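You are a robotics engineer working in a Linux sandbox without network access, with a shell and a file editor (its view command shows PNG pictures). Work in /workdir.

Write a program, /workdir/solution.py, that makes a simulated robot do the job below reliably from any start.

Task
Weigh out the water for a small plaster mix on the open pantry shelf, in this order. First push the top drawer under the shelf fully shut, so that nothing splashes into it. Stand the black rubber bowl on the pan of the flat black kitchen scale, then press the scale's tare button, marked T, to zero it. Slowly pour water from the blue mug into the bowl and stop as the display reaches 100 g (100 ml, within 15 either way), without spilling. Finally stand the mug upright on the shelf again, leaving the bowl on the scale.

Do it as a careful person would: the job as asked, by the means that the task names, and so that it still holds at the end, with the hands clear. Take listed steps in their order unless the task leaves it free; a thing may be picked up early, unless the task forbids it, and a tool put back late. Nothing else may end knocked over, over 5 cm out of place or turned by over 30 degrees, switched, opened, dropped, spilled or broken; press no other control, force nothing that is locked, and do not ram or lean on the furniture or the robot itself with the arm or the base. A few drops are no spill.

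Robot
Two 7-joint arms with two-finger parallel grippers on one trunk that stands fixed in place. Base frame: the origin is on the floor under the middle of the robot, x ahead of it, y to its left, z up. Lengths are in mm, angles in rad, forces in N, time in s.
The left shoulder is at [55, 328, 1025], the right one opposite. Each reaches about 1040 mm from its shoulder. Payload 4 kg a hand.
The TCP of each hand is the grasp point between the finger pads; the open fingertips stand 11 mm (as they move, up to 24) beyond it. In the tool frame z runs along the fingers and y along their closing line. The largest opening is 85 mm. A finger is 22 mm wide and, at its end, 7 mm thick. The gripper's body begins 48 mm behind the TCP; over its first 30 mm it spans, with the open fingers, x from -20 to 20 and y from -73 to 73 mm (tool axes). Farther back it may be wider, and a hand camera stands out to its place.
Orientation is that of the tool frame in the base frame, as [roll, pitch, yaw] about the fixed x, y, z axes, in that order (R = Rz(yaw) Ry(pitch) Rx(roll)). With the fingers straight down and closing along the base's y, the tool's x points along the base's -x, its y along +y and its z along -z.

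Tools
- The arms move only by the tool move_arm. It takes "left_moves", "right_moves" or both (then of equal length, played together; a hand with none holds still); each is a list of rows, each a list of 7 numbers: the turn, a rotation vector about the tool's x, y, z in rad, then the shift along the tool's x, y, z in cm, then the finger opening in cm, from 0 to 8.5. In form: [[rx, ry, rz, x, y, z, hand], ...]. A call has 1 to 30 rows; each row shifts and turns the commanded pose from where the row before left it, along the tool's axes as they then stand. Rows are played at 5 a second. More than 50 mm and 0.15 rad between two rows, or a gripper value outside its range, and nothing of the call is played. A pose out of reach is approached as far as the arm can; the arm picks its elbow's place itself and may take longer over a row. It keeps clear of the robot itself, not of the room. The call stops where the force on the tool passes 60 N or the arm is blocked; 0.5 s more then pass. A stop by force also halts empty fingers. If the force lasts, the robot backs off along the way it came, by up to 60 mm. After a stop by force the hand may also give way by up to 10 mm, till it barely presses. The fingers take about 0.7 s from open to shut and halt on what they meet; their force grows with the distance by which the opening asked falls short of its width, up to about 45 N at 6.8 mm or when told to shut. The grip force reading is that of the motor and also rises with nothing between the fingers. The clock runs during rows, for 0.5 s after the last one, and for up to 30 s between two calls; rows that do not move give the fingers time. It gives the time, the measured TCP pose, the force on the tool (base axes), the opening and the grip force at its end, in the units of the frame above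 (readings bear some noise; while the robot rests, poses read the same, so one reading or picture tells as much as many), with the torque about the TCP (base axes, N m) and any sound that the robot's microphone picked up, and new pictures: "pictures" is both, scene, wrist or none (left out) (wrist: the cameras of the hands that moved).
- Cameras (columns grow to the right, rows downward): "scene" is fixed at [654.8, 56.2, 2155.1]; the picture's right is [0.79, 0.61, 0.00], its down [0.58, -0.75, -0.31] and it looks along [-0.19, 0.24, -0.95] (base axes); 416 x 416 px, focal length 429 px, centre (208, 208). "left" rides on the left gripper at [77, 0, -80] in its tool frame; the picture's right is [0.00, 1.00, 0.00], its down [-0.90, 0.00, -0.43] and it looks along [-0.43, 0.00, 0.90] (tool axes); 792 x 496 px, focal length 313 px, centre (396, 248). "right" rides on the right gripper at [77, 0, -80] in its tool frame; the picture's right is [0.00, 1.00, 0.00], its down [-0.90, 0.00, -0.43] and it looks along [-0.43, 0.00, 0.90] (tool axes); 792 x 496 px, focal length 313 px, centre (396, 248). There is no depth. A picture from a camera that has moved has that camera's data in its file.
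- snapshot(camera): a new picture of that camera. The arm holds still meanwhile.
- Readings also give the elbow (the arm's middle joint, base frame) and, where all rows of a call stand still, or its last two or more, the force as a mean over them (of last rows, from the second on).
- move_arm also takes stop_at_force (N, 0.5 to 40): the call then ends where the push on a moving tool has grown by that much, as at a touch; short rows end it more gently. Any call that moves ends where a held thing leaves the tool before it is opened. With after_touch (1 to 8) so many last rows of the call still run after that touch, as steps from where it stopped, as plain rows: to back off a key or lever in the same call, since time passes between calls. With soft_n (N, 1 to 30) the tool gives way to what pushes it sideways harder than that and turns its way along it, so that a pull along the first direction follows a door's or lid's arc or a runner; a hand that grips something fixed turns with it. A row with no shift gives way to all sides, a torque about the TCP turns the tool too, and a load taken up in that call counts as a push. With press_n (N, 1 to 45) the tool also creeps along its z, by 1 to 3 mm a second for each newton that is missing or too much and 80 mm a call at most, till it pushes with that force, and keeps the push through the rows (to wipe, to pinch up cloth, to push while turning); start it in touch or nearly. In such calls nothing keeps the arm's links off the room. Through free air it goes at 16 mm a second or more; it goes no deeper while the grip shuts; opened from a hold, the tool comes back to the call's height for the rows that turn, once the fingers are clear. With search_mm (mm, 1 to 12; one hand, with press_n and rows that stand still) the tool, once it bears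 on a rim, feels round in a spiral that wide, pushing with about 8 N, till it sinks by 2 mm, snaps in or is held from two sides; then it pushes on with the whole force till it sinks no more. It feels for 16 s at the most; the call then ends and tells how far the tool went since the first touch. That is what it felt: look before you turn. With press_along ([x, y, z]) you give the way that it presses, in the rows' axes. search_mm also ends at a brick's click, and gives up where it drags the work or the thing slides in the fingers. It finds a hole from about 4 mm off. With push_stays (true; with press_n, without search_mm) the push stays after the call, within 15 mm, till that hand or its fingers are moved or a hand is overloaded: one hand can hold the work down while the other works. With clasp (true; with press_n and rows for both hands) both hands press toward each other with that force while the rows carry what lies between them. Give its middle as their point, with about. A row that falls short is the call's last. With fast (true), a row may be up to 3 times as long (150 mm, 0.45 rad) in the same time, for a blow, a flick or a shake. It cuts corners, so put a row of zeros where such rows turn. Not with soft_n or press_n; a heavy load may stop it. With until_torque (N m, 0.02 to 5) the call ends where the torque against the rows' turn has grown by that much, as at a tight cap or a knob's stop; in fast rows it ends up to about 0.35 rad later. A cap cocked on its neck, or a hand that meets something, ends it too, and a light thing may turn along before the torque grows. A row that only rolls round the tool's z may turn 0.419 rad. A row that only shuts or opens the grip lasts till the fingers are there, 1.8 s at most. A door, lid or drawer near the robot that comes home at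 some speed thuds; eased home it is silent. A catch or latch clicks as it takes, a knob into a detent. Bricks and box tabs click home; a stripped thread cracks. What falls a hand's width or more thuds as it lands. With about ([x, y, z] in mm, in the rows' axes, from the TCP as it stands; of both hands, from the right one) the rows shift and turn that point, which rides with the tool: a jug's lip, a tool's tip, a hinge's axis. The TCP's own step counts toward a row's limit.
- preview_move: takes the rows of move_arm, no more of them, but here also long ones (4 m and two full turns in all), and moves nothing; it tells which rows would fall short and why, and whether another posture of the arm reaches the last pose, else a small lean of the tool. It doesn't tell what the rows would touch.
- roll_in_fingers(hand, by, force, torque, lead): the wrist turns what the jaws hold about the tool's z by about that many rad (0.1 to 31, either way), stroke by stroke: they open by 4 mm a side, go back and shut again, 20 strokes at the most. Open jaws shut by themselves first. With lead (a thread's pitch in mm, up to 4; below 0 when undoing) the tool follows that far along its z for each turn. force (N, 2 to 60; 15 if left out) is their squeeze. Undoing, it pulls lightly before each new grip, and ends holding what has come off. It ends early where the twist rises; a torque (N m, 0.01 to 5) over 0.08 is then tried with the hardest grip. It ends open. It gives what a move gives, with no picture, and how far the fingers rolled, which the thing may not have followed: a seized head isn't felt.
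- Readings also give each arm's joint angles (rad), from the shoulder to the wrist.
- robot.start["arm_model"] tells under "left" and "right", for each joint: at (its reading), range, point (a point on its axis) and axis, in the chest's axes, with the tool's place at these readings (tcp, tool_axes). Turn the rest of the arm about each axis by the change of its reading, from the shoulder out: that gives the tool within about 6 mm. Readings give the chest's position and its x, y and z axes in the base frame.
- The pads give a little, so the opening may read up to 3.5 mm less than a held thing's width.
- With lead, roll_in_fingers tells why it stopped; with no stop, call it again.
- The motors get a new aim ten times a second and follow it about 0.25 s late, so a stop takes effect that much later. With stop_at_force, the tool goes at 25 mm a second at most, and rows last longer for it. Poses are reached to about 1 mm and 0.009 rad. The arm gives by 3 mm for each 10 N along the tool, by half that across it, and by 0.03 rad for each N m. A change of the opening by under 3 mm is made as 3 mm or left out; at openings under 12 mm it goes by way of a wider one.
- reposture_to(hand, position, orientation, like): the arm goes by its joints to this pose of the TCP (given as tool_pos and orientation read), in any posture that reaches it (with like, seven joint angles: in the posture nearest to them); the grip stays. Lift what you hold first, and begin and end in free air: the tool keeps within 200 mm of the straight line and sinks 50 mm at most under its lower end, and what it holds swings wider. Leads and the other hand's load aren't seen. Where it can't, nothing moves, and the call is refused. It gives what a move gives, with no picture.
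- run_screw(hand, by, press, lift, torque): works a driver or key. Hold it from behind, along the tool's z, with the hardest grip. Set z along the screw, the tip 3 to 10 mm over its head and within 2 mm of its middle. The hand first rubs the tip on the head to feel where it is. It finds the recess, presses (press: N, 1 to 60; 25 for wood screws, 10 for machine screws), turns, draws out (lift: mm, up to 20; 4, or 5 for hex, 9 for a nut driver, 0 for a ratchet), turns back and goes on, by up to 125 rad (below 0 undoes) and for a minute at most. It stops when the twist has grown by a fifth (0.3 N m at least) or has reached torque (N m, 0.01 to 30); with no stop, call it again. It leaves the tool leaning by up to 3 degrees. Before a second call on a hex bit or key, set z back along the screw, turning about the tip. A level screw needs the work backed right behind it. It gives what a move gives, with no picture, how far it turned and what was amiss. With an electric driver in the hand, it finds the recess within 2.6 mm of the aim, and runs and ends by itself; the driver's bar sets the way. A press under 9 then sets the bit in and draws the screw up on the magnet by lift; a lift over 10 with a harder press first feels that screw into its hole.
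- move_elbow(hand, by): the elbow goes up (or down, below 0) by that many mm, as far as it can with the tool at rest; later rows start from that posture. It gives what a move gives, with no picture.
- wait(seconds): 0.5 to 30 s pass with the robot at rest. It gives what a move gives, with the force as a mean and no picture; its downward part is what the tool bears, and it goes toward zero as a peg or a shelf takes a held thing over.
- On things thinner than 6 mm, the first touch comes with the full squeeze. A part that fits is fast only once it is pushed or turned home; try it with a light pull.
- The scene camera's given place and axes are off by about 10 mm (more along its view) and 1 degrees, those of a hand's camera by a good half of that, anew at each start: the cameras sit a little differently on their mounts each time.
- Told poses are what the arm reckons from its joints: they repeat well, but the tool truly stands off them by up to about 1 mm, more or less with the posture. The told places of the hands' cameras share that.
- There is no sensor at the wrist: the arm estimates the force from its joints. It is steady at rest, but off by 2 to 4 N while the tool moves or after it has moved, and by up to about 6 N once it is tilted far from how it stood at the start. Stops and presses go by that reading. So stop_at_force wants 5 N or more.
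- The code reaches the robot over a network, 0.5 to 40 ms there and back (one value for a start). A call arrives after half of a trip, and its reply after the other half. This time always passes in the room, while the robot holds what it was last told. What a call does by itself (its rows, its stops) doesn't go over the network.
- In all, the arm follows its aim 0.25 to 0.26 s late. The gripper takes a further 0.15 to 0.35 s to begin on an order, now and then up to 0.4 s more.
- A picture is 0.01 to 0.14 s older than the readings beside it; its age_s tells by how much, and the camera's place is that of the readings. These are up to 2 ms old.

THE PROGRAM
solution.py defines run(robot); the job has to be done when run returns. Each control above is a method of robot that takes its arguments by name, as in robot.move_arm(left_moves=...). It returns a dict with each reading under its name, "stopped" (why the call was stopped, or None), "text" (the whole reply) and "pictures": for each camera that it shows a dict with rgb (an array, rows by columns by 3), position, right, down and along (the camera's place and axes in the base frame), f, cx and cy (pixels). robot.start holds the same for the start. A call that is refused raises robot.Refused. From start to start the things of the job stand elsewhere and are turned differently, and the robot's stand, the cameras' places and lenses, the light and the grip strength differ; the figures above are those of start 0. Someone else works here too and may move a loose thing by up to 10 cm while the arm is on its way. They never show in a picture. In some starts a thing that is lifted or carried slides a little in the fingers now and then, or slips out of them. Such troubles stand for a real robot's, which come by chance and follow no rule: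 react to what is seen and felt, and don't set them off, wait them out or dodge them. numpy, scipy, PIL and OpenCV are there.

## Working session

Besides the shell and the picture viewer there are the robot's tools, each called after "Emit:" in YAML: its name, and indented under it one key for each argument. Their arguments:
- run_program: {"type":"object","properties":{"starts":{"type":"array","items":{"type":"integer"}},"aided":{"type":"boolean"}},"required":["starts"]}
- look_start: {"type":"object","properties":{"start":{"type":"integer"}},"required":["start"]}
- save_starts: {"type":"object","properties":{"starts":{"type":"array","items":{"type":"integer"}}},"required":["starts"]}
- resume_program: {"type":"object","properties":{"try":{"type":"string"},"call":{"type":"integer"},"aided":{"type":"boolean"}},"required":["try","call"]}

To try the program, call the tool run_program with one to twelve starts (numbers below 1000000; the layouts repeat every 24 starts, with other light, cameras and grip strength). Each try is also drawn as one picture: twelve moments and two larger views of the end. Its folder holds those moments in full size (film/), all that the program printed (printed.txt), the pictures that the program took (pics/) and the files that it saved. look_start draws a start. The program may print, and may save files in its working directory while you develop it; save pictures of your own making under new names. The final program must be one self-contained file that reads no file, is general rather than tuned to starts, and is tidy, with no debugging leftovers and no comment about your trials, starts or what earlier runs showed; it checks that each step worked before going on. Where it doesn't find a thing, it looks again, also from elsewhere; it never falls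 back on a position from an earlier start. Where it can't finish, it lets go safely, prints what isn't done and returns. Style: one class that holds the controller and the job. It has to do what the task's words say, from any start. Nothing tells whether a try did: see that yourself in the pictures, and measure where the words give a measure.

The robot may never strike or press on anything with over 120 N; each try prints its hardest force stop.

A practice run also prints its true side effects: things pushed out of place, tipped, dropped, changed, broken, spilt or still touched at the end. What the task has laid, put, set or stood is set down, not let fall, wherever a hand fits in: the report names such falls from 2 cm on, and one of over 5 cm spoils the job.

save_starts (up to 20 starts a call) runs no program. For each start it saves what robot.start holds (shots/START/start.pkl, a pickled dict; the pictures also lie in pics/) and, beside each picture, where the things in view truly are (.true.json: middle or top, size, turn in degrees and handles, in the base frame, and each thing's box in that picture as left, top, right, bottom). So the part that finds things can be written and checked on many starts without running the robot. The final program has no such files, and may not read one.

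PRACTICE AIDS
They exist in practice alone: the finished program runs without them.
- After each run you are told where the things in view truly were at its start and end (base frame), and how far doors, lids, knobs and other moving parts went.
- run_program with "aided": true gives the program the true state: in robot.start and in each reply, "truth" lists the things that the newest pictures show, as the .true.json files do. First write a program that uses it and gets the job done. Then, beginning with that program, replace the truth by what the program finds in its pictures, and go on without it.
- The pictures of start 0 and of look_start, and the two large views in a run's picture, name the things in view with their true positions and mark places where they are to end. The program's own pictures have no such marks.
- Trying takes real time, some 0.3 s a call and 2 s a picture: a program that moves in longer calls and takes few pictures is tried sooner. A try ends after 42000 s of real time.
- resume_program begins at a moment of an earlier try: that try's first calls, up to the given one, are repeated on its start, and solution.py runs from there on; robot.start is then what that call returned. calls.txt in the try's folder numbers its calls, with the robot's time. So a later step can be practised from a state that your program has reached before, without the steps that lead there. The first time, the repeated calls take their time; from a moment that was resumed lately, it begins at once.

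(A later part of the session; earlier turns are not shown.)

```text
truly, at the end (base frame, mm): rubber bowl middle [727.0, -65.0, 1082.0], turned -45.0 degrees; kitchen scale pan top [728.0, -64.0, 1052.0], turned -90.0 degrees; mug middle [880.0, 276.0, 1081.0], turned 138.0 degrees; pantry shelf top [796.0, 79.0, 1034.0], turned -90.0 degrees
truly, parts that move: top pantry drawer slides from 0 (shut) to 430 (open) mm: 100 at the start, 0 to 100 on the way, -0 at the end; kitchen scale tare button slides from 0 (shut) to 2 (open) mm: -0 at the start, -0 to 1.7 on the way, -0 at the end
, np.float64(43.1))
[ 1006|244.9]   v36 READ 0 (0.98,) tilt 46.8
[ 1021|244.9]   v37 gauge 0.41 [0.2 0.1 0.3] [ 0. -0. -0.] w 77.1 (array([-1.1,  2. ,  3.5]), 47, np.float64(46.6))
[ 1176|246.7]   v38 READ 16 (0.98,) tilt 49.9
[ 1193|246.7]   v39 gauge 0.41 [-0.1  0.  -0.1] [ 0. -0.  0.] w 77.1 (array([-1.7,  1.2,  3.3]), 50, np.float64(49.8))
[ 1338|248.2]   v40 READ 30 (0.96,) tilt 52.7
[ 1359|248.2]   v41 gauge 0.41 [-0.  -0.1 -0.7] [ 0. -0.  0.] w 77.1 (array([-2. ,  1.3,  3.1]), 52, np.float64(52.2))
[ 1517|249.8]   v42 READ 45 (1.0,) tilt 55.3
[ 1535|249.8]   v43 gauge 0.41 [ 0.3  0.6 -0.2] [-0. -0.  0.] w 77.1 (array([-1.5,  0.3,  3.2]), 55, np.float64(55.2))
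[ 1723|251.4]   v44 READ 61 (0.97,) tilt 58.0
[ 1747|251.4]   v45 gauge 0.41 [-0.6 -0.2  0.3] [ 0. -0.  0.] w 77.1 (array([-1.9,  1.6,  3.2]), 58, np.float64(57.7))
[ 1898|253.0]   v46 READ 75 (0.99,) tilt 60.6
[ 1920|253.0]   v47 gauge 0.39 [ 0.6 -0.  -0.2] [-0.  0. -0.] w 77.1 (array([-1.5,  1.6,  3.4]), 60, np.float64(60.5))
[ 2055|254.6]   v48 READ 90 (0.96,) tilt 62.6
[ 2072|254.6]   v49 gauge 0.39 [-0.3 -0.1  0.2] [-0. -0.  0.] w 77.1 (array([-1.8,  1.3,  3.5]), 62, np.float64(62.3))
[ 2208|256.2]   v50 READ 99 (0.96,) tilt 63.6
[ 2225|256.2]   v51 gauge 0.41 [ 0.1  0.1 -0.2] [ 0. -0.  0.] w 77.1 (array([-1.7,  1.8,  3.4]), 63, np.float64(63.3))
[ 2308|257.8]   v52 READ 95 (0.98,) tilt 64.4
[ 2319|257.8]   v53 gauge 0.39 [-0.1 -0.2  0.5] [-0. -0.  0.] w 77.1 (array([-2. ,  1.6,  2.5]), 64, np.float64(64.0))
[ 2400|259.4]   v54 READ 101 (0.97,) tilt 65.1
[ 2412|259.4]   v55 gauge 0.41 [-0.   0.1  0.3] [ 0. -0.  0.] w 77.1 (array([-1.9,  2. ,  2.9]), 65, np.float64(65.0))
[ 2493|261.0]   v56 READ 105 (0.91,) tilt 65.9
[ 2678|266.0]   v57 READ 108 (0.96,) tilt 51.9
[ 2678|266.0] == put_back
[ 2757|275.8]   v58 gauge 0.41 [ 1.1  0.3 -0.3] [ 0.2 -0.6  0. ] w 77.1 (array([-3.3,  0.9,  3.6]), 1, np.float64(0.7))
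[ 2777|283.9]   v59 gauge 0.41 [-0.2  0.6 -0.7] [ 0.  0. -0.] w 77.1 (array([-3.2, -0.1,  2.7]), 2, np.float64(0.1))
[ 2788|288.6]   feel left 6 True [-183.    93.1   71.8] to go 32.8 F [3.4, 0.7, -0.5] []
[ 2821|307.9] == survey
[ 2824|307.9]   v60 scene mug True (0.46, 0.46) q0.54 [-182.5   94.1    0. ] err [-1.5 -3.7  0. ] 5.8deg
[ 2825|307.9]   v60 scene scale True (0.93, 0.93) q0.82 [144.1 -85.1   0. ] err [-2.6  0.4  0. ] 0.6deg
[ 2825|307.9]   v60 scene bowl True (0.59, 0.58) q0.38 [146.9 -69.1  18. ] err [-0.8 -0.7  0. ]
the display last showed 108 g
[ 2825|307.9] END setbacks 0

start 9: the program ran to its end; ended at 445 s after 316 calls; force stops 1, the hardest at 83 N; side effects: none; picture: runs/013_start9/film.png
truly, at the start (base frame, mm): top pantry drawer middle [718.0, 15.0, 805.0], slid to 100.0 (shut 0.0, open 430.0); rubber bowl middle [621.0, -349.0, 1064.0], turned -7.0 degrees; kitchen scale pan top [728.0, -164.0, 1052.0], turned -90.0 degrees; mug middle [743.0, 13.0, 1081.0], turned -167.0 degrees; kitchen scale middle [710.0, -164.0, 1043.0], turned -90.0 degrees
truly, at the end (base frame, mm): top pantry drawer middle [818.0, 15.0, 805.0], slid to -0.0 (shut 0.0, open 430.0); rubber bowl middle [728.0, -166.0, 1082.0], turned -7.0 degrees; kitchen scale pan top [728.0, -164.0, 1052.0], turned -90.0 degrees; kitchen scale tare button middle [624.0, -219.0, 1053.0], slid to -0.0 (shut 0.0, open 2.0); mug middle [762.0, 13.0, 1081.0], turned -172.0 degrees; pantry shelf top [796.0, 29.0, 1034.0], turned -90.0 degrees
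truly, parts that move: top pantry drawer slides from 0 (shut) to 430 (open) mm: 100 at the start, -0 to 100 on the way, -0 at the end; kitchen scale tare button slides from 0 (shut) to 2 (open) mm: -0 at the start, -0 to 1.4 on the way, -0 at the end
([-2.7, -1.2,  9.5]), 53, np.float64(61.6))
[ 3065|348.4]   v81 READ 84 (0.99,) tilt 63.2
[ 3069|348.4]   v82 gauge 0.33 [ 0.3 -0.8  0.3] [ 0.  0. -0.] w 77.2 (array([-2.9, -0.9, 10.1]), 55, np.float64(63.1))
[ 3088|350.0]   v83 READ 84 (0.98,) tilt 64.6
[ 3091|350.0]   v84 gauge 0.33 [0.5 0.2 0.5] [-0.  0. -0.] w 77.2 (array([-2.9, -0.4, 10.2]), 56, np.float64(64.3))
[ 3110|351.5]   v85 READ 84 (0.98,) tilt 66.0
[ 3113|351.5]   v86 gauge 0.33 [ 0.  -0.2  0.2] [-0. -0. -0.] w 77.2 (array([-4.3, -0.3, 10.1]), 57, np.float64(65.7))
[ 3133|353.0]   v87 READ 84 (0.98,) tilt 67.4
[ 3136|353.0]   v88 gauge 0.33 [-0.4 -0.1 -0.1] [ 0. -0.  0.] w 77.2 (array([-4. , -0.1, 10.2]), 59, np.float64(67.2))
[ 3155|354.6]   v89 READ 94 (0.98,) tilt 68.7
[ 3159|354.6]   v90 gauge 0.33 [-0.4  0.2 -0.4] [0. 0. 0.] w 77.2 (array([-4.2, -0.2,  9.2]), 60, np.float64(68.4))
[ 3180|356.1]   v91 READ 84 (0.98,) tilt 69.5
[ 3183|356.1]   v92 gauge 0.35 [-0.2  0.3 -0.9] [-0. -0. -0.] w 77.2 (array([-3. , -1.4,  9.6]), 61, np.float64(69.3))
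[ 3203|357.6]   v93 READ 86 (0.97,) tilt 70.3
[ 3207|357.6]   v94 gauge 0.33 [-0.1 -0.1  0.2] [ 0. -0.  0.] w 77.2 (array([-3.2, -1.2,  9.4]), 61, np.float64(69.7))
[ 3229|359.1]   v95 READ 88 (0.96,) tilt 71.1
[ 3233|359.1]   v96 gauge 0.35 [-0.3  0.1 -0.2] [-0. -0.  0.] w 77.2 (array([-3.2, -0.8,  9.2]), 62, np.float64(70.8))
[ 3255|360.6]   v97 READ 205 (0.78,) tilt 71.8
[ 3316|366.4]   v98 READ 94 (0.98,) tilt 57.8
[ 3316|366.4] == put_back
[ 3362|378.8]   v99 gauge 0.35 [0.1 0.8 1.2] [-0.  -0.2 -0. ] w 77.2 (array([-6.8, -4.4,  6.4]), 11, np.float64(0.4))
[ 3371|383.2]   v100 gauge 0.35 [ 0.2  0.  -0.2] [-0.  -0.2 -0. ] w 77.2 (array([-6.3, -6.1,  5.6]), 11, np.float64(0.6))
[ 3378|387.2]   feel right 6 True [ 13.3 -38.6  73.3] to go 37.9 F [1.0, 2.0, 0.5] []
[ 3380|388.4]   feel right 6 True [ 13.4 -38.8  73.3] to go 37.9 F [1.0, 2.0, 1.5] []
[ 3429|412.7] == survey
[ 3431|412.7]   v101 scene mug True (0.54, 0.46) q0.58 [ 14.8 -35.7   0. ] err [  4.3 -18.7   0. ] 5.3deg
[ 3432|412.7]   v101 scene scale True (0.98, 0.98) q0.85 [187.7 -87.6   0. ] err [-2.7 -0.6  0. ] 0.4deg
[ 3432|412.7]   v101 scene bowl False (0.36, 0.23) qNone  
[ 3432|412.7] PLAN lookout_ways left 1.4 [ -81.8 -374.8  292.1] veer 45 dip 33 []
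[ 3455|432.9] PLAN lookout_ways right 1.0 [ 150.  -373.9  292.1] veer -29 dip 33 []
[ 3469|445.0]   v102 left bowl True (0.57, 0.46) q0.56 [195.5 -67.5  18. ] err [3.2 1.4 0. ]
the display last showed 94 g
[ 3469|445.0] END setbacks 3

start 10: the program ran to its end; ended at 475 s after 297 calls; force stops 0; side effects: none; picture: runs/013_start10/film.png
truly, at the start (base frame, mm): top pantry drawer middle [718.0, 15.0, 805.0], slid to 100.0 (shut 0.0, open 430.0); rubber bowl middle [614.0, -283.0, 1064.0], turned -75.0 degrees; kitchen scale pan top [829.0, 30.0, 1052.0], turned -90.0 degrees; kitchen scale tare button middle [725.0, -25.0, 1053.0], slid to -0.0 (shut 0.0, open 2.0); mug middle [799.0, 426.0, 1081.0], turned -153.0 degrees; pantry shelf top [796.0, 29.0, 1034.0], turned -90.0 degrees
truly, at the end (base frame, mm): top pantry drawer middle [818.0, 15.0, 805.0], slid to -0.0 (shut 0.0, open 430.0); rubber bowl middle [831.0, 33.0, 1082.0], turned -28.0 degrees; kitchen scale pan top [829.0, 30.0, 1052.0], turned -90.0 degrees; kitchen scale tare button middle [725.0, -25.0, 1053.0], slid to -0.0 (shut 0.0, open 2.0); mug middle [663.0, 277.0, 1081.0], turned -110.0 degrees; pantry shelf top [796.0, 29.0, 1034.0], turned -90.0 degrees
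truly, parts that move: top pantry drawer slides from 0 (shut) to 430 (open) mm: 100 at the start, -0 to 100 on the way, -0 at the end; kitchen scale tare button slides from 0 (shut) to 2 (open) mm: -0 at the start, -0 to 2 on the way, -0 at the end
77.9 (array([ 0.6, -0.6,  2.4]), 35, np.float64(34.8))
[ 1049|417.8]   v48 READ 0 (0.98,) tilt 39.3
[ 1060|417.8]   v49 gauge 0.36 [0.  0.2 0.1] [0. 0. 0.] w 77.9 (array([ 1.6, -0.7,  2. ]), 39, np.float64(39.4))
[ 1155|419.4]   v50 READ 0 (0.98,) tilt 43.3
[ 1166|419.4]   v51 gauge 0.36 [ 0.2 -0.1 -0.2] [ 0. -0. -0.] w 77.9 (array([1.6, 0.4, 2.8]), 43, np.float64(43.4))
[ 1283|421.1]   v52 READ 2 (0.98,) tilt 46.8
[ 1299|421.1]   v53 gauge 0.34 [ 0.1 -0.1  0.3] [ 0.  0. -0.] w 77.9 (array([ 1.1, -0.3,  2. ]), 47, np.float64(46.8))
[ 1476|422.9]   v54 READ 19 (0.93,) tilt 49.9
[ 1493|422.9]   v55 gauge 0.36 [ 0.4  0.  -0.3] [0. 0. 0.] w 77.9 (array([ 1.3, -0.4,  2. ]), 50, np.float64(49.9))
[ 1673|424.5]   v56 READ 32 (0.96,) tilt 52.7
[ 1698|424.5]   v57 gauge 0.34 [-0.8 -0.3 -0.1] [ 0. -0.  0.] w 77.9 (array([1.2, 0.5, 1.9]), 53, np.float64(52.8))
[ 1880|426.2]   v58 READ 50 (0.97,) tilt 55.3
[ 1898|426.2]   v59 gauge 0.34 [0.5 0.2 0.2] [ 0. -0. -0.] w 77.9 (array([1. , 0.6, 2.1]), 55, np.float64(55.1))
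[ 2047|427.9]   v60 READ 62 (0.96,) tilt 58.0
[ 2068|427.9]   v61 gauge 0.34 [ 0.1 -0.2 -0.3] [-0. -0.  0.] w 77.9 (array([1.5, 0.4, 1.6]), 58, np.float64(57.8))
[ 2238|429.7]   v62 READ 80 (0.97,) tilt 60.6
[ 2258|429.7]   v63 gauge 0.34 [-0.7  2.1 -1.3] [-0. -0.  0.] w 77.9 (array([1.4, 1.1, 1.6]), 61, np.float64(60.6))
[ 2412|431.3]   v64 READ 91 (0.97,) tilt 62.3
[ 2432|431.3]   v65 gauge 0.36 [ 0.5 -1.   1.2] [ 0. -0. -0.] w 77.9 (array([1.7, 0.4, 2.1]), 62, np.float64(62.3))
[ 2578|432.9]   v66 READ 98 (0.98,) tilt 63.2
[ 2597|432.9]   v67 gauge 0.34 [-0.1 -0.7  0.3] [ 0. -0. -0.] w 77.9 (array([1.4, 1.2, 1.8]), 63, np.float64(62.8))
[ 2738|434.6]   v68 READ 105 (0.98,) tilt 63.9
[ 2910|439.6]   v69 READ 98 (0.97,) tilt 49.9
[ 2910|439.6] == put_back
[ 2961|446.7]   v70 gauge 0.34 [ 0.3 -0.1 -0.3] [ 0.1 -0.1 -0.1] w 77.9 (array([-0.2, -1.5,  2.6]), 1, np.float64(0.3))
[ 2983|452.6]   v71 gauge 0.52 [-0.5 -0.8 -0.5] [-0.5  0.2 -0.1] w 77.9 (array([-0.6, -0.6,  1.5]), 0, np.float64(0.5))
[ 2991|457.0]   feel left 6 True [-267.1 -136.4   49.4] to go 31.7 F [-1.8, 0.5, -3.0] []
[ 3013|474.9] == survey
[ 3015|474.9]   v72 scene mug True (0.52, 0.53) q0.53 [-268.  -137.1    0. ] err [ 1.  -0.5  0. ] -2.2deg
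[ 3016|474.9]   v72 scene scale True (0.98, 0.98) q0.81 [-7.6  8.8  0. ] err [-1.9  1.   0. ] 0.7deg
[ 3016|474.9]   v72 scene bowl True (0.41, 0.44) q0.48 [-9.5 28.8 18. ] err [-0.5  1.   0. ]
the display last showed 98 g
[ 3016|474.9] END setbacks 1

start 11: the program ran to its end; ended at 291 s after 190 calls; force stops 0; side effects: none; picture: runs/013_start11/film.png
truly, at the start (base frame, mm): top pantry drawer middle [718.0, 15.0, 805.0], slid to 100.0 (shut 0.0, open 430.0); rubber bowl middle [772.0, -293.0, 1064.0], turned -67.0 degrees; kitchen scale pan top [728.0, -106.0, 1052.0], turned -90.0 degrees; mug middle [623.0, 355.0, 1081.0], turned 169.0 degrees; pantry shelf top [796.0, 29.0, 1034.0], turned -90.0 degrees; kitchen scale middle [710.0, -106.0, 1043.0], turned -90.0 degrees
truly, at the end (base frame, mm): rubber bowl middle [729.0, -104.0, 1082.0], turned -52.0 degrees; kitchen scale pan top [728.0, -106.0, 1052.0], turned -90.0 degrees; mug middle [624.0, 355.0, 1081.0], turned 169.0 degrees; pantry shelf top [796.0, 29.0, 1034.0], turned -90.0 degrees
truly, parts that move: top pantry drawer slides from 0 (shut) to 430 (open) mm: 100 at the start, -0 to 100 on the way, -0 at the end; kitchen scale tare button slides from 0 (shut) to 2 (open) mm: -0 at the start, -0 to 1.2 on the way, -0 at the end
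.2, -1.1]), 35, np.float64(35.2))
[  717|232.3]   v32 READ 0 (1.0,) tilt 39.3
[  728|232.3]   v33 gauge 0.39 [0.3 0.2 0.2] [ 0. -0. -0.] w 78.7 (array([-0.1,  0. , -0.6]), 39, np.float64(39.6))
[  855|234.2]   v34 READ 0 (1.0,) tilt 43.3
[  866|234.2]   v35 gauge 0.39 [-0.6 -0.  -0.5] [-0. -0. -0.] w 78.7 (array([-0.4,  0.2, -0.9]), 43, np.float64(43.5))
[  967|235.8]   v36 READ 2 (1.0,) tilt 46.8
[  981|235.8]   v37 gauge 0.39 [-0.1  0.4  0.1] [ 0. -0.  0.] w 78.7 (array([ 0.2, -0. , -1.3]), 47, np.float64(47.2))
[ 1120|237.4]   v38 READ 14 (0.99,) tilt 49.9
[ 1136|237.4]   v39 gauge 0.39 [ 0.9 -0.4  0.1] [ 0. -0. -0.] w 78.7 (array([ 0.1, -0. , -2.1]), 50, np.float64(50.3))
[ 1283|239.0]   v40 READ 32 (1.0,) tilt 52.7
[ 1301|239.0]   v41 gauge 0.39 [-0.1  0.3 -0.3] [-0.  0.  0.] w 78.7 (array([-0.3, -0.5, -1.5]), 53, np.float64(53.0))
[ 1454|240.6]   v42 READ 46 (1.0,) tilt 55.3
[ 1473|240.6]   v43 gauge 0.39 [-0.3  0.3  0.5] [-0.  0.  0.] w 78.7 (array([-0.5, -0.2, -1.5]), 55, np.float64(55.3))
[ 1660|242.1]   v44 READ 62 (0.99,) tilt 58.0
[ 1680|242.1]   v45 gauge 0.39 [-0.6 -0.3 -0.6] [-0.  0. -0.] w 78.7 (array([-0.6, -0.3, -1.7]), 58, np.float64(58.1))
[ 1829|243.8]   v46 READ 76 (1.0,) tilt 60.6
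[ 1846|243.8]   v47 gauge 0.37 [1.8 1.  0.4] [-0.  0. -0.] w 78.7 (array([-0.2,  0.4, -2.1]), 61, np.float64(60.9))
[ 2002|245.5]   v48 READ 93 (0.99,) tilt 62.5
[ 2021|245.5]   v49 gauge 0.39 [-1.9 -1.3 -0.2] [ 0. -0. -0.] w 78.7 (array([-0.6,  0.3, -1.8]), 62, np.float64(62.7))
[ 2153|247.1]   v50 READ 101 (1.0,) tilt 63.3
[ 2172|247.1]   v51 gauge 0.39 [0.6 0.2 0.4] [-0. -0. -0.] w 78.7 (array([-0.2,  0.1, -2.3]), 63, np.float64(63.3))
[ 2302|248.8]   v52 READ 105 (0.97,) tilt 64.1
[ 2499|253.8]   v53 READ 99 (0.99,) tilt 50.1
[ 2499|253.8] == put_back
[ 2593|262.9]   v54 gauge 0.39 [0.3 0.5 0. ] [ 0.2 -0.1 -0. ] w 78.7 (array([-1.5, -1.8, -1.6]), 0, np.float64(0.4))
[ 2615|272.3]   v55 gauge 0.39 [ 0.5  0.2 -0.4] [ 0.1 -0.2  0. ] w 78.7 (array([-1.2, -1.2, -0.8]), 1, np.float64(0.6))
[ 2625|276.7]   feel left 6 True [-317.2 -161.5   69.9] to go 29.4 F [-2.1, -0.5, -2.8] []
[ 2648|291.3] == survey
[ 2651|291.3]   v56 scene mug True (0.56, 0.55) q0.53 [-316.4 -161.6    0. ] err [ 2.1 -2.5  0. ] 1.2deg
[ 2651|291.3]   v56 scene scale True (0.95, 0.95) q0.83 [137.1 -90.8   0. ] err [-1.2 -2.4  0. ] 0.4deg
[ 2651|291.3]   v56 scene bowl True (0.42, 0.42) q0.46 [136.4 -73.1  18. ] err [ 0.1 -3.7  0. ]
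the display last showed 99 g
[ 2651|291.3] END setbacks 0

start 13: the program ran to its end; ended at 321 s after 210 calls; force stops 0; side effects: none; picture: runs/013_start13/film.png
truly, at the start (base frame, mm): top pantry drawer middle [718.0, 65.0, 805.0], slid to 100.0 (shut 0.0, open 430.0); rubber bowl middle [655.0, -189.0, 1064.0], turned 156.0 degrees; kitchen scale pan top [635.0, 80.0, 1052.0], turned -90.0 degrees; mug middle [688.0, 347.0, 1081.0], turned -77.0 degrees; pantry shelf top [796.0, 79.0, 1034.0], turned -90.0 degrees; kitchen scale middle [617.0, 80.0, 1043.0], turned -90.0 degrees
truly, at the end (base frame, mm): top pantry drawer middle [818.0, 65.0, 805.0], slid to -0.0 (shut 0.0, open 430.0); rubber bowl middle [633.0, 79.0, 1082.0], turned -154.0 degrees; kitchen scale pan top [635.0, 80.0, 1052.0], turned -90.0 degrees; kitchen scale tare button middle [531.0, 25.0, 1053.0], slid to -0.0 (shut 0.0, open 2.0); mug middle [689.0, 347.0, 1081.0], turned -77.0 degrees; pantry shelf top [796.0, 79.0, 1034.0], turned -90.0 degrees
truly, parts that move: top pantry drawer slides from 0 (shut) to 430 (open) mm: 100 at the start, -0 to 100 on the way, -0 at the end; kitchen scale tare button slides from 0 (shut) to 2 (open) mm: -0 at the start, -0 to 2 on the way, -0 at the end
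ilt 43.3
[  884|237.9]   v36 gauge 0.5 [-0.2 -0.4  0. ] [ 0. -0. -0.] w 77.7 (array([ 0.1, -0.1,  0.6]), 44, np.float64(43.5))
[  985|239.5]   v37 READ 0 (1.0,) tilt 46.8
[ 1001|239.5]   v38 gauge 0.5 [ 0.1 -0.1  0.1] [ 0. -0. -0.] w 77.7 (array([ 1.1, -0.6,  0.9]), 47, np.float64(47.2))
[ 1142|241.1]   v39 READ 15 (1.0,) tilt 49.9
[ 1160|241.1]   v40 gauge 0.47 [ 0.5 -0.  -0.3] [0. 0. 0.] w 77.7 (array([ 0.4, -0.6,  0.6]), 50, np.float64(50.1))
[ 1316|242.7]   v41 READ 33 (0.98,) tilt 52.7
[ 1335|242.7]   v42 gauge 0.38 [ 0.3  1.1 -0.1] [ 0. -0. -0.] w 77.7 (array([ 1.4, -1.2, -0. ]), 53, np.float64(53.0))
[ 1487|244.2]   v43 READ 50 (0.99,) tilt 55.3
[ 1511|244.2]   v44 gauge 0.4 [-0.  -1.5  1.1] [ 0. -0. -0.] w 77.7 (array([ 1.2, -0.8, -0.2]), 56, np.float64(55.5))
[ 1690|245.8]   v45 READ 64 (1.0,) tilt 58.0
[ 1710|245.8]   v46 gauge 0.4 [-0.1  1.3 -0.8] [ 0. -0. -0.] w 77.7 (array([ 0.9, -0.4, -0.3]), 59, np.float64(58.3))
[ 1858|247.4]   v47 READ 79 (0.97,) tilt 60.6
[ 1876|247.4]   v48 gauge 0.38 [-0.3 -0.1 -0. ] [ 0. -0. -0.] w 77.7 (array([ 1.8, -0.4,  0.2]), 61, np.float64(60.6))
[ 2014|249.0]   v49 READ 92 (0.98,) tilt 62.3
[ 2032|249.0]   v50 gauge 0.42 [-0.  -0.7 -0.2] [-0.  0. -0.] w 77.7 (array([ 1.6, -0.3, -0.1]), 63, np.float64(62.3))
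[ 2161|250.6]   v51 READ 100 (1.0,) tilt 63.2
[ 2180|250.6]   v52 gauge 0.45 [0.2 0.1 0. ] [ 0. -0.  0.] w 77.7 (array([ 1.5, -0.4, -0.1]), 64, np.float64(63.3))
[ 2312|252.2]   v53 READ 107 (0.99,) tilt 63.9
[ 2608|258.9]   v54 READ 100 (1.0,) tilt 49.9
[ 2608|258.9] == put_back
[ 2748|266.7]   v55 gauge 0.57 [ 0.9  0.7 -0.3] [ 0.6 -0.8  0. ] w 77.7 (array([-0.9, -0.7,  1.5]), 0, np.float64(0.9))
[ 2762|272.1]   v56 gauge 0.5 [-0.4 -0.9  0.3] [-0.4  0.6  0. ] w 77.7 (array([-1.5, -1.3,  0.8]), 2, np.float64(0.9))
[ 2772|276.6]   feel left 6 True [-284.  -113.9   50.7] to go 31.5 F [0.9, -1.0, -3.0] []
[ 2800|293.8] == survey
[ 2803|293.8]   v57 scene mug True (0.47, 0.46) q0.59 [-284.7 -115.7    0. ] err [ 1.7 -0.4  0. ] -1.0deg
[ 2803|293.8]   v57 scene scale True (0.95, 0.97) q0.82 [  -2.5 -186.     0. ] err [-1.5 -2.7  0. ] 0.5deg
[ 2803|293.8]   v57 scene bowl False (0.41, 0.38) qNone  
[ 2803|293.8] PLAN lookout_ways left 0.8 [ -75.  -373.9  292.1] veer 25 dip 32 []
[ 2827|309.1] PLAN lookout_ways right 0.9 [ 150.  -373.9  292.1] veer -35 dip 32 []
[ 2845|320.5]   v58 left bowl True (0.56, 0.43) q0.31 [  -1.9 -167.5   18. ] err [-1.9 -0.2  0. ]
the display last showed 100 g
[ 2845|320.5] END setbacks 1

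start 23: the program ran to its end; ended at 287 s after 186 calls; force stops 0; side effects: none; picture: runs/013_start23/film.png
truly, at the start (base frame, mm): top pantry drawer middle [532.0, 483.0, 805.0], slid to 100.0 (shut 0.0, open 430.0); rubber bowl middle [721.0, 167.0, 1064.0], turned -101.0 degrees; kitchen scale pan top [605.0, 424.0, 1052.0], turned -45.0 degrees; kitchen scale tare button middle [571.0, 312.0, 1053.0], slid to -0.0 (shut 0.0, open 2.0); mug middle [477.0, 760.0, 1081.0], turned -24.0 degrees; pantry shelf top [577.0, 548.0, 1034.0], turned -45.0 degrees; kitchen scale middle [593.0, 412.0, 1043.0], turned -45.0 degrees; hinge plate middle [539.0, 451.0, 769.0], turned -169.0 degrees; hinge plate middle [433.0, 557.0, 769.0], turned -128.0 degrees; hinge plate middle [604.0, 376.0, 769.0], turned 85.0 degrees
truly, at the end (base frame, mm): top pantry drawer middle [603.0, 554.0, 805.0], slid to -0.0 (shut 0.0, open 430.0); rubber bowl middle [608.0, 422.0, 1082.0], turned -91.0 degrees; kitchen scale tare button middle [571.0, 312.0, 1053.0], slid to -0.0 (shut 0.0, open 2.0); mug middle [474.0, 758.0, 1081.0], turned -24.0 degrees; pantry shelf top [577.0, 548.0, 1034.0], turned -45.0 degrees; kitchen scale middle [593.0, 412.0, 1043.0], turned -45.0 degrees
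truly, parts that move: top pantry drawer slides from 0 (shut) to 430 (open) mm: 100 at the start, 0 to 100 on the way, -0 at the end; kitchen scale tare button slides from 0 (shut) to 2 (open) mm: -0 at the start, -0 to 1.7 on the way, -0 at the end
,  3.6, -0.8]), 32, np.float64(29.8))
[  907|223.3]   v30 READ 0 (1.0,) tilt 34.9
[  918|223.3]   v31 gauge 0.32 [ 0.1 -0.1 -0. ] [-0. -0.  0.] w 78.7 (array([-1.1,  3.2, -1.8]), 37, np.float64(34.6))
[ 1037|225.3]   v32 READ 0 (1.0,) tilt 39.3
[ 1048|225.3]   v33 gauge 0.33 [-0.2  0.6 -0.5] [ 0. -0.  0.] w 78.7 (array([-1.4,  2.7, -1.8]), 42, np.float64(39.4))
[ 1154|227.0]   v34 READ 0 (1.0,) tilt 43.3
[ 1165|227.0]   v35 gauge 0.32 [-0.3 -0.8  0.3] [ 0. -0.  0.] w 78.7 (array([-0.8,  2.1, -1.6]), 46, np.float64(43.3))
[ 1276|228.5]   v36 READ 10 (0.98,) tilt 46.8
[ 1292|228.5]   v37 gauge 0.28 [1.2 0.4 0.6] [-0.  0. -0.] w 78.7 (array([-1.5,  2.6, -1.2]), 49, np.float64(47.0))
[ 1447|230.0]   v38 READ 27 (1.0,) tilt 49.9
[ 1462|230.0]   v39 gauge 0.3 [-0.5 -0.5  0.2] [-0. -0.  0.] w 78.7 (array([-1.9,  2.9, -1.4]), 52, np.float64(49.9))
[ 1634|231.6]   v40 READ 45 (1.0,) tilt 52.7
[ 1655|231.6]   v41 gauge 0.28 [-0.9 -0.1  0.8] [-0. -0.  0.] w 78.7 (array([-2.2,  1.9, -1.1]), 55, np.float64(52.6))
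[ 1819|233.2]   v42 READ 59 (1.0,) tilt 55.3
[ 1839|233.2]   v43 gauge 0.28 [ 0.2 -0.6 -0.4] [-0.  0. -0.] w 78.7 (array([-2.1,  2.4, -1.2]), 58, np.float64(55.3))
[ 1981|234.7]   v44 READ 75 (1.0,) tilt 58.0
[ 1999|234.7]   v45 gauge 0.28 [ 0.3  0.5 -0.7] [-0.  0. -0.] w 78.7 (array([-1.9,  1.8, -2.1]), 60, np.float64(57.8))
[ 2145|236.3]   v46 READ 89 (1.0,) tilt 60.0
[ 2162|236.3]   v47 gauge 0.28 [ 0.1 -0.1  0. ] [-0. -0. -0.] w 78.7 (array([-1.5,  2.6, -1.8]), 62, np.float64(59.9))
[ 2291|237.8]   v48 READ 99 (1.0,) tilt 61.0
[ 2306|237.8]   v49 gauge 0.3 [-0.3  0.  -0.3] [-0. -0. -0.] w 78.7 (array([-0.9,  1.6, -1.6]), 63, np.float64(60.9))
[ 2436|239.3]   v50 READ 104 (0.99,) tilt 61.8
[ 2658|244.3]   v51 READ 98 (1.0,) tilt 47.8
[ 2658|244.3] == put_back
[ 2801|258.9]   v52 gauge 0.3 [0.6 0.9 0.2] [ 0.4 -0.1  0.5] w 78.7 (array([ 3.2, -0.2,  1. ]), 3, np.float64(0.1))
[ 2821|266.8]   v53 gauge 0.31 [-1.6 -0.9  0.8] [-0.4  0.9  0.1] w 78.7 (array([ 2.3, -0.4,  1. ]), 3, np.float64(1.0))
[ 2831|271.2]   feel left 6 True [-235.6   66.5   62.3] to go 31.7 F [-0.5, 0.0, -1.5] []
[ 2858|286.8] == survey
[ 2860|286.8]   v54 scene mug True (0.67, 0.69) q0.55 [-235.3   68.2    0. ] err [1.4 3.6 0. ] -1.1deg
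[ 2861|286.8]   v54 scene scale True (0.79, 0.79) q0.49 [109.5 -91.8   0. ] err [-0.4 -2.9  0. ] 0.2deg
[ 2861|286.8]   v54 scene bowl True (0.56, 0.48) q0.46 [114.1 -71.7  18. ] err [ 0.7 -0.4  0. ]
the display last showed 98 g
[ 2861|286.8] END setbacks 0
```

```bash
cd /workdir; for s in 0 1 4 5 6 7 8 9 10 11 13 23; do echo "== $s: $(grep -B1 -h '^setback' runs/013_start$s/printed.txt | grep '^setback' | uniq -c | tr '\n' ';')"; done; sed -n '/== pour/,$p' runs/013_start6/printed.txt | head -45 | cut -c1-190
```

```text
== 0: 
== 1:       2 setback: the scale is not ready for pouring;
== 4:       3 setback: the scale is not ready for pouring;      1 setback: the display can't be read;
== 5: 
== 6:       1 setback: the vessel slipped from the fingers;     10 setback: no way to the mug;
== 7: 
== 8: 
== 9:       1 setback: stopped (right hand): the force on the tool passed its limit at 83 N (the readings are from after the stop); the commanded pose is now the measured one;      1 setback: stopped (right hand): the arm was blocked (hand on something outside); the commanded pose is now the measured one;      1 setback: the scale is not ready for pouring;
== 10:       1 setback: the scale is not ready for pouring;
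== 11: 
== 13:       1 setback: it found no way there; nothing moved;
== 23: 
[  239|175.7] == pour
[  240|175.7] PLAN watch_ways right 3.8 [  89.6 -146.9   76. ] veer 18 dip 46 []
[  240|175.7] PLAN pour_ways left 12.1 [-208.8  155.7   50. ] veer -12 dip 20 [60, -20]
[  253|187.5]   v18 left mug True (0.69, 0.69) q0.58 [-203.7  158.1    0. ] err [0.6 3.1 0. ] -2.1deg
[  254|187.5]   bay 0.3 err [1.8 3.3 0. ] -0.0deg
[  254|187.5] PLAN watch_ways right 3.7 [  91.8 -145.3   76. ] veer 18 dip 46 []
[  254|187.5] PLAN pour_ways left 11.9 [-203.7  158.1   50. ] veer -18 dip 20 [60, -20]
[  260|193.6]   feel left 12 False [-228.1  102.4   72.4] to go 0.9 F [-2.0, 1.6, -3.4] []
[  262|194.6]   v19 left mug True (0.72, 0.72) q0.56 [-204.1  157.1    0. ] err [0.3 2.  0. ] -2.0deg
[  262|194.6]   bay 0.24 err [1.8 3.3 0. ] -0.0deg
[  267|199.0]   feel left 10 False [-203.3  156.3   49.5] to go 1.2 F [-1.7, 1.2, -1.6] []
[  270|200.8]   grip left 77.2 24.0
[  270|200.8] PLAN watch_ways right 3.8 [  91.8 -145.3   76. ] veer 18 dip 46 []
[  294|213.5]   v20 right scale True (0.75, 0.74) q0.51 [-2.9 44.6  0. ] err [0.8 0.9 0. ] 0.9deg
[  294|213.5]   bay 0.01 err [1.8 3.3 0. ] -0.0deg
[  294|213.5]   v20 READ 0 (0.96,) tilt 0.0
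[  305|219.0]   v21 gauge 0.47 [-0.2  0.6  2.3] [ 0.9 -0.4 -0.1] w 77.2 (array([ 0.2, -0.3,  2.9]), 0, np.float64(1.1))
setback: the vessel slipped from the fingers
[  478|243.8] == survey
[  481|243.8]   v22 scene mug True (0.66, 0.36) q0.38 [-189.3  167.8    0. ] err [-3.9 15.1 31. ] -131.0deg
[  482|243.8]   v22 scene scale True (0.99, 1.0) q0.75 [-2.9 44.6  0. ] err [0.8 0.9 0. ] 0.9deg
[  482|243.8]   v22 scene bowl True (0.85, 0.7) q0.56 [28.3 60.5 18. ] err [4.  8.8 0. ]
[  482|243.8] == place_bowl
[  482|243.8] PLAN bowl_ways right 3.5 [87.4 62.2 73.2] veer -5 dip 40 []
[  523|259.0]   v23 right bowl True (0.73, 0.69) q0.62 [27.4 51.2 18. ] err [ 3.2 -0.1  0. ]
[  523|259.0]   bay 0.27 err [1.8 3.7 0. ] -0.1deg
[  523|259.0] PLAN bowl_ways right 3.5 [86.5 53.3 73.2] veer -4 dip 40 []
[  533|263.2]   feel right 12 False [ 96.   20.1 102.3] to go 0.9 F [-1.8, 1.5, 0.0] []
[  539|264.2]   v24 right bowl True (0.74, 0.74) q0.23 [27.1 51.4 18. ] err [2.9 0.1 0. ]
[  539|264.2]   bay 0.23 err [1.8 3.7 0. ] -0.1deg
[  547|267.7]   feel right 10 False [87.1 53.7 73.7] to go 1.1 F [-2.7, 1.4, -0.2] []
[  551|269.0]   grip right 7.0 23.8
[  572|273.1]   v25 right scale True (0.16, 0.14) q0.1 [-1.5 41.1  0. ] err [ 2.3 -2.2  0. ] 1.7deg
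[  583|276.0]   feel right 6 True [56.6 47.4 74.7] to go 31.5 F [-1.2, 2.1, 1.4] []
[  603|282.1]   v26 right scale True (0.68, 0.68) q0.44 [-2.2 45.2  0. ] err [1.6 1.7 0. ] 0.1deg
[  603|282.1]   v26 right bowl True (0.73, 0.73) q0.85 [ 2.2 58.  18. ] err [ 3.  -0.6  0. ]
[  603|282.1]   bay 0.27 err [1.8 3.5 0. ] -0.2deg
[  629|292.4] == survey
[  632|292.4]   v27 scene mug True (0.64, 0.64) q0.38 [-189.7  167.     0. ] err [-3.9 15.1 31. ] -131.0deg
[  632|292.4]   v27 scene scale True (0.94, 0.94) q0.72 [-2.2 45.2  0. ] err [1.6 1.7 0. ] 0.1deg
[  632|292.4]   v27 scene bowl True (0.78, 0.75) q0.33 [ 2.2 58.  18. ] err [ 3.  -0.6  0. ]
[  632|292.4] == tare
[  632|292.4] PLAN tare_ways left 1.5 [ 47.2 -52.5  37.4] veer 0 dip 35 []
[  658|303.3]   grip left 0.0 18.1
[  664|304.3]   v28 left scale True (0.16, 0.32) q0.28 [-7.4 43.1  0. ] err [-1.3  1.5  0. ] 0.1deg
```

```bash
cd /workdir; sed -n '/== pour/,$p' runs/013_start9/printed.txt | head -110 | cut -c1-170
```

```text
[  275|193.5] == pour
[  276|193.5] PLAN watch_ways left 4.9 [  92.2 -284.4  126.6] veer 0 dip 29 []
[  276|193.5] PLAN pour_ways right 10.3 [  5.9 -35.7  70. ] veer 0 dip 40 [-40, 13]
[  291|205.8]   v20 right mug True (0.77, 0.76) q0.74 [ 13.9 -36.7   0. ] err [2.1 0.4 0. ] -1.1deg
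[  291|205.8]   bay 0.34 err [-1.1  5.6  0. ] 0.1deg
[  292|205.8] PLAN watch_ways left 7.1 [ -63.3 -346.9  185.4] veer -25 dip 36 []
[  292|205.8] PLAN pour_ways right 10.5 [ 13.9 -36.7  70. ] veer -24 dip 40 [-40, 28]
[  299|211.4]   feel right 12 False [ 15.9 -86.5 112.6] to go 1.0 F [-0.6, 1.6, 2.8] []
[  301|212.4]   v21 right mug True (0.86, 0.83) q0.72 [ 14.8 -36.4   0. ] err [ 2.8 -0.   0. ] -1.0deg
[  301|212.4]   bay 0.33 err [-1.1  4.9  0. ] -0.1deg
[  307|216.7]   feel right 10 False [ 15.5 -36.4  71.1] to go 1.3 F [1.1, 1.9, 2.7] []
[  309|218.3]   grip right 78.7 27.9
[  309|218.3] PLAN watch_ways left 6.8 [  -7.9 -407.   185.4] veer 0 dip 36 []
[  324|225.9]   v22 left scale True (0.34, 0.21) q0.1 [203.5 -89.    0. ] err [10.2 -1.4  0. ] -1.1deg
[  324|225.9]   bay 0.0 err [-1.1  4.9  0. ] -0.1deg
[  324|225.9]   v22 READ None (0.05,) tilt 0.0
setback: the scale is not ready for pouring
[  324|225.9] == put_back
[  331|230.4]   feel right 6 True [ 15.2 -36.3  72.1] to go 32.1 F [1.4, 2.1, -0.3] []
[  354|249.8] == survey
[  356|249.8]   v23 scene mug True (0.5, 0.5) q0.6 [ 15.  -35.8   0. ] err [-0.3 -0.5  0. ] -0.2deg
[  356|249.8]   v23 scene scale True (1.0, 1.0) q0.81 [203.5 -89.    0. ] err [10.2 -1.4  0. ] -1.1deg
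[  357|249.8]   v23 scene bowl True (0.67, 0.65) q0.27 [198.1 -69.2  18. ] err [2.8 0.4 0. ]
[  357|249.8] == pour
[  358|249.8] PLAN watch_ways left 5.7 [ -34.5 -254.9  134. ] veer -43 dip 36 []
[  358|249.8] PLAN pour_ways right 10.3 [ 15.  -35.8  70. ] veer -30 dip 40 [40, 13]
[  374|263.5]   v24 right mug True (0.79, 0.79) q0.81 [ 14.5 -34.4   0. ] err [2.3 0.3 0. ] -1.6deg
[  374|263.5]   v24 right bowl True (0.62, 0.62) q0.71 [192.2 -68.4  18. ] err [-0.1  0.1  0. ]
[  374|263.5]   bay 0.38 err [2.1 4.3 0. ] -0.3deg
[  375|263.5] PLAN watch_ways left 6.3 [ -52.4 -259.7   88.9] veer -44 dip 26 []
[  375|263.5] PLAN pour_ways right 10.5 [ 14.5 -34.4  70. ] veer -18 dip 40 [40, -1]
[  381|269.2]   feel right 12 False [ 21.3 -83.1 110.3] to go 1.6 F [-1.6, 1.4, 0.2] []
[  383|270.2]   v25 right mug True (0.88, 0.83) q0.67 [ 14.5 -35.    0. ] err [2.3 0.2 0. ] 1.5deg
[  383|270.2]   bay 0.35 err [2.1 4.8 0. ] -0.3deg
[  388|274.5]   feel right 10 False [ 14.2 -34.8  68.8] to go 1.3 F [-1.7, 0.2, 4.0] []
[  390|276.1]   grip right 77.5 27.9
[  390|276.1] PLAN watch_ways left 6.7 [ -52.4 -260.2   88.9] veer -44 dip 26 []
[  411|287.2]   v26 left scale True (0.61, 0.61) q0.38 [187.7 -87.6   0. ] err [-2.7 -0.6  0. ] 0.4deg
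[  411|287.2]   bay 0.11 err [2.1 4.8 0. ] -0.3deg
[  411|287.2]   v26 READ 0 (0.99,) tilt 0.0
[  423|293.5]   v27 gauge 0.32 [-0.8  2.1  2.9] [-0.  0. -0.] w 77.2 (array([ 0. , -4.1,  2.7]), 1, np.float64(0.2))
[  433|298.6]   v28 gauge 0.34 [-0.  -0.4  0.3] [-0.  -0.2  0. ] w 77.2 (array([-0.5, -3.4,  3.5]), 1, np.float64(0.5))
[  454|300.8]   v29 gauge 0.3 [0.1 0.1 0.2] [-0.  0. -0.] w 77.2 (array([ 1.4, -2.8,  4. ]), 13, np.float64(12.2))
[  470|303.1]   v30 READ 0 (0.99,) tilt 18.4
[  472|303.1]   v31 gauge 0.34 [-0.   0.  -0.2] [-0.  0.  0.] w 77.2 (array([ 1.2, -2.8,  4. ]), 19, np.float64(18.1))
[  538|304.8]   v32 READ 0 (0.99,) tilt 24.3
[  547|304.8]   v33 gauge 0.34 [ 0.4 -0.9 -0.5] [-0.  0.  0.] w 77.2 (array([ 1.1, -1.9,  3.9]), 25, np.float64(24.4))
[  650|306.5]   v34 READ 0 (0.99,) tilt 29.9
[  662|306.5]   v35 gauge 0.33 [0.1 0.7 0. ] [-0.  0. -0.] w 77.2 (array([ 2.2, -1.9,  3.7]), 30, np.float64(29.7))
[  773|308.2]   v36 READ 0 (0.99,) tilt 34.9
[  786|308.2]   v37 gauge 0.32 [-0.2  0.2  0.3] [-0.  0. -0.] w 77.2 (array([ 2.1, -0.8,  3.8]), 35, np.float64(34.8))
[  903|309.9]   v38 READ 0 (0.99,) tilt 39.3
[  914|309.9]   v39 gauge 0.32 [-0.  -0.2  0. ] [ 0.  0. -0.] w 77.2 (array([ 2.5, -0.3,  3.6]), 40, np.float64(39.4))
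[ 1010|311.6]   v40 READ 0 (0.99,) tilt 43.3
[ 1021|311.6]   v41 gauge 0.34 [-0.2 -0.5 -0.2] [-0. -0. -0.] w 77.2 (array([ 1.1, -0.7,  3.7]), 44, np.float64(43.2))
[ 1129|313.3]   v42 READ 0 (0.99,) tilt 46.8
[ 1140|313.3]   v43 gauge 0.32 [ 0.5  0.3 -0.2] [-0. -0.  0.] w 77.2 (array([ 2.2, -0.9,  3.4]), 47, np.float64(46.7))
[ 1287|315.0]   v44 READ 17 (0.99,) tilt 49.9
[ 1304|315.0]   v45 gauge 0.32 [ 0.4 -0.1 -0.4] [ 0. -0.  0.] w 77.2 (array([ 1. , -0.8,  3.4]), 50, np.float64(49.8))
[ 1458|316.5]   v46 READ 31 (0.97,) tilt 52.7
[ 1475|316.5]   v47 gauge 0.32 [ 0.5  0.3 -0. ] [-0. -0.  0.] w 77.2 (array([ 1.2, -0.3,  3.5]), 53, np.float64(52.4))
[ 1672|318.2]   v48 READ 50 (0.96,) tilt 55.3
[ 1693|318.2]   v49 gauge 0.32 [-0.8 -0.3  0.1] [-0.  0. -0.] w 77.2 (array([ 1.6, -0.3,  2.9]), 56, np.float64(55.2))
[ 1848|319.8]   v50 READ 63 (0.96,) tilt 58.0
[ 1865|319.8]   v51 gauge 0.32 [0.6 0.  0.1] [-0. -0.  0.] w 77.2 (array([0.7, 0. , 3.5]), 58, np.float64(57.8))
[ 1998|321.3]   v52 READ 77 (0.96,) tilt 60.6
[ 2012|321.3]   v53 gauge 0.32 [-0.7 -0.1  0.3] [ 0. -0. -0.] w 77.2 (array([0.2, 1.1, 3.4]), 61, np.float64(60.2))
[ 2147|322.8]   v54 READ 91 (0.97,) tilt 62.5
[ 2165|322.8]   v55 gauge 0.33 [-2.1  0.2  1. ] [-0.  0. -0.] w 76.9 (array([-1.8, -1.9,  9.2]), 54, np.float64(62.1))
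[ 2277|324.3]   v56 READ 84 (0.98,) tilt 63.4
[ 2288|324.3]   v57 gauge 0.33 [-0.7 -0.4 -0.1] [ 0.  0. -0.] w 77.2 (array([-3. , -0.8,  9.6]), 55, np.float64(63.2))
[ 2366|325.9]   v58 READ 84 (0.98,) tilt 64.3
[ 2375|325.9]   v59 gauge 0.33 [ 0.7  0.2 -0.2] [ 0.  0. -0.] w 77.2 (array([-2.2, -0.9,  8.9]), 56, np.float64(64.1))
[ 2455|327.4]   v60 READ 84 (0.98,) tilt 65.2
[ 2465|327.4]   v61 gauge 0.33 [0.9 0.1 1.3] [-0.  0.  0.] w 77.2 (array([-3.7, -1.1,  9.8]), 56, np.float64(65.1))
[ 2546|328.9]   v62 READ 84 (0.98,) tilt 66.1
[ 2555|328.9]   v63 gauge 0.32 [ 0.  -0.5  0.4] [-0. -0.  0.] w 77.2 (array([-4.1, -0.7, 10.3]), 57, np.float64(65.8))
[ 2636|330.4]   v64 READ 84 (0.98,) tilt 67.0
[ 2645|330.4]   v65 gauge 0.33 [-0.5  0.1 -0.2] [ 0.  0. -0.] w 77.2 (array([-3.9, -0.2, 10. ]), 58, np.float64(66.7))
[ 2715|331.9]   v66 READ 84 (0.98,) tilt 67.9
[ 2724|331.9]   v67 gauge 0.33 [ 0.2 -0.   0.4] [-0.  0.  0.] w 77.2 (array([-4.3, -0.6, 10.3]), 59, np.float64(67.4))
[ 2794|333.4]   v68 READ 115 (0.8,) tilt 68.8
[ 2927|339.1]   v69 READ 84 (0.98,) tilt 54.8
[ 2929|339.1]   v70 gauge 0.33 [-0.5  0.7 -1.4] [-0. -0. -0.] w 77.2 (array([-2.1, -1.8, 10.1]), 46, np.float64(54.9))
[ 2946|340.6]   v71 READ 84 (0.99,) tilt 56.2
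[ 2949|340.6]   v72 gauge 0.33 [ 0.2  0.1 -0.1] [ 0. -0.  0.] w 77.2 (array([-1.4, -1.8, 10.2]), 47, np.float64(55.9))
[ 2966|342.1]   v73 READ 84 (0.99,) tilt 57.6
[ 2969|342.1]   v74 gauge 0.35 [-0.1 -0.2  0.8] [-0. -0. -0.] w 77.2 (array([-2.1, -2.2,  9.8]), 49, np.float64(57.3))
[ 2990|343.8]   v75 READ 84 (0.98,) tilt 59.0
[ 2997|343.8]   v76 gauge 0.33 [-0.3 -0.1 -0.6] [-0. -0. -0.] w 77.2 (array([-2. , -1.9,  9.3]), 50, np.float64(58.9))
[ 3018|345.4]   v77 READ 84 (0.98,) tilt 60.4
[ 3021|345.4]   v78 gauge 0.33 [ 0.7 -0.2 -0.2] [ 0. -0.  0.] w 77.2 (array([-2.5, -1.4,  9.6]), 52, np.float64(60.4))
[ 3041|346.9]   v79 READ 84 (0.98,) tilt 61.8
[ 3045|346.9]   v80 gauge 0.35 [-0.5  0.4  0.4] [-0. -0. -0.] w 77.2 (array([-2.7, -1.2,  9.5]), 53, np.float64(61.6))
[ 3065|348.4]   v81 READ 84 (0.99,) tilt 63.2
[ 3069|348.4]   v82 gauge 0.33 [ 0.3 -0.8  0.3] [ 0.  0. -0.] w 77.2 (array([-2.9, -0.9, 10.1]), 55, np.float64(63.1))
[ 3088|350.0]   v83 READ 84 (0.98,) tilt 64.6
[ 3091|350.0]   v84 gauge 0.33 [0.5 0.2 0.5] [-0.  0. -0.] w 77.2 (array([-2.9, -0.4, 10.2]), 56, np.float64(64.3))
[ 3110|351.5]   v85 READ 84 (0.98,) tilt 66.0
[ 3113|351.5]   v86 gauge 0.33 [ 0.  -0.2  0.2] [-0. -0. -0.] w 77.2 (array([-4.3, -0.3, 10.1]), 57, np.float64(65.7))
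[ 3133|353.0]   v87 READ 84 (0.98,) tilt 67.4
[ 3136|353.0]   v88 gauge 0.33 [-0.4 -0.1 -0.1] [ 0. -0.  0.] w 77.2 (array([-4. , -0.1, 10.2]), 59, np.float64(67.2))
[ 3155|354.6]   v89 READ 94 (0.98,) tilt 68.7
[ 3159|354.6]   v90 gauge 0.33 [-0.4  0.2 -0.4] [0. 0. 0.] w 77.2 (array([-4.2, -0.2,  9.2]), 60, np.float64(68.4))
[ 3180|356.1]   v91 READ 84 (0.98,) tilt 69.5
[ 3183|356.1]   v92 gauge 0.35 [-0.2  0.3 -0.9] [-0. -0. -0.] w 77.2 (array([-3. , -1.4,  9.6]), 61, np.float64(69.3))
[ 3203|357.6]   v93 READ 86 (0.97,) tilt 70.3
[ 3207|357.6]   v94 gauge 0.33 [-0.1 -0.1  0.2] [ 0. -0.  0.] w 77.2 (array([-3.2, -1.2,  9.4]), 61, np.float64(69.7))
[ 3229|359.1]   v95 READ 88 (0.96,) tilt 71.1
[ 3233|359.1]   v96 gauge 0.35 [-0.3  0.1 -0.2] [-0. -0.  0.] w 77.2 (array([-3.2, -0.8,  9.2]), 62, np.float64(70.8))
```

```bash
cd /workdir; grep -n "" runs/013_start6/calls.txt | sed -n '105,135p' | cut -c1-260; ls runs/013_start6/film; grep -n -B6 -A3 '^setback: stopped' runs/013_start9/printed.txt | cut -c1-200
```

```text
105:105 186.4 s move_arm
106:106 187.5 s wait
107:107 187.5 s snapshot
108:108 189.4 s move_arm
109:109 193.6 s move_arm
110:110 194.6 s wait
111:111 194.6 s snapshot
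112:112 195.8 s move_arm
113:113 199.0 s move_arm
114:114 200.8 s move_arm
115:115 203.3 s reposture_to
116:116 205.7 s reposture_to
117:117 208.1 s reposture_to
118:118 210.5 s reposture_to
119:119 211.2 s move_arm
120:120 212.5 s move_arm
121:121 213.5 s wait
122:122 213.5 s snapshot
123:123 219.0 s move_arm
124:124 219.0 s snapshot
125:125 222.6 s move_arm
126:126 223.3 s move_arm
127:127 225.0 s move_arm
128:128 226.7 s move_arm
129:129 229.0 s reposture_to
130:130 231.9 s reposture_to
131:131 233.8 s reposture_to
132:132 236.5 s reposture_to
133:133 239.2 s reposture_to
134:134 241.5 s reposture_to
135:135 243.8 s reposture_to
00_0s.png
01_28s.png
02_53s.png
03_80s.png
04_116s.png
05_142s.png
06_196s.png
07_244s.png
08_327s.png
09_332s.png
10_340s.png
11_342s.png
13-[   78| 54.5] == survey
14-[   79| 54.5]   v7 scene mug True (0.47,) q0.59 [ 10.8 -33.4   0. ] err [3.8 3.2 0. ] 0.1deg
15-[   80| 54.5]   v7 scene scale True (1.0,) q0.86 [193.  -83.2   0. ] err [4.8 5.4 0. ] -0.5deg
16-[   80| 54.5]   v7 scene bowl True (1.0,) q0.8 [ 378.3 -173.6    0. ] err [5.4 4.5 0. ]
17-[   80| 54.5] == shut_drawer
18-[   80| 54.5] PLAN drawer_ways right 1.2 [ -60.  -244.8  -76.9] veer -39 dip 25 []
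19:setback: stopped (right hand): the force on the tool passed its limit at 83 N (the readings are from after the stop); the commanded pose is now the measured one
20-[   89| 61.2] == survey
21-[   90| 61.2]   v8 scene mug True (0.51, 0.5) q0.59 [ 10.8 -33.4   0. ] err [3.8 3.2 0. ] 0.1deg
22-[   90| 61.2]   v8 scene scale True (1.0, 1.0) q0.85 [193.  -83.2   0. ] err [4.8 5.4 0. ] -0.5deg
23-[   91| 61.2]   v8 scene bowl True (1.0, 1.0) q0.83 [ 378.3 -173.6    0. ] err [5.4 4.5 0. ]
24-[   91| 61.2] == shut_drawer
25-[   91| 61.2] PLAN drawer_ways right 1.3 [ -60.  -244.8  -76.9] veer -39 dip 25 []
26:setback: stopped (right hand): the arm was blocked (hand on something outside); the commanded pose is now the measured one
27-[  101| 70.2] == survey
28-[  103| 70.2]   v9 scene mug True (0.5, 0.5) q0.6 [ 10.8 -33.4   0. ] err [3.8 3.2 0. ] 0.1deg
29-[  103| 70.2]   v9 scene scale True (1.0, 1.0) q0.85 [193.  -83.2   0. ] err [4.8 5.4 0. ] -0.5deg
```

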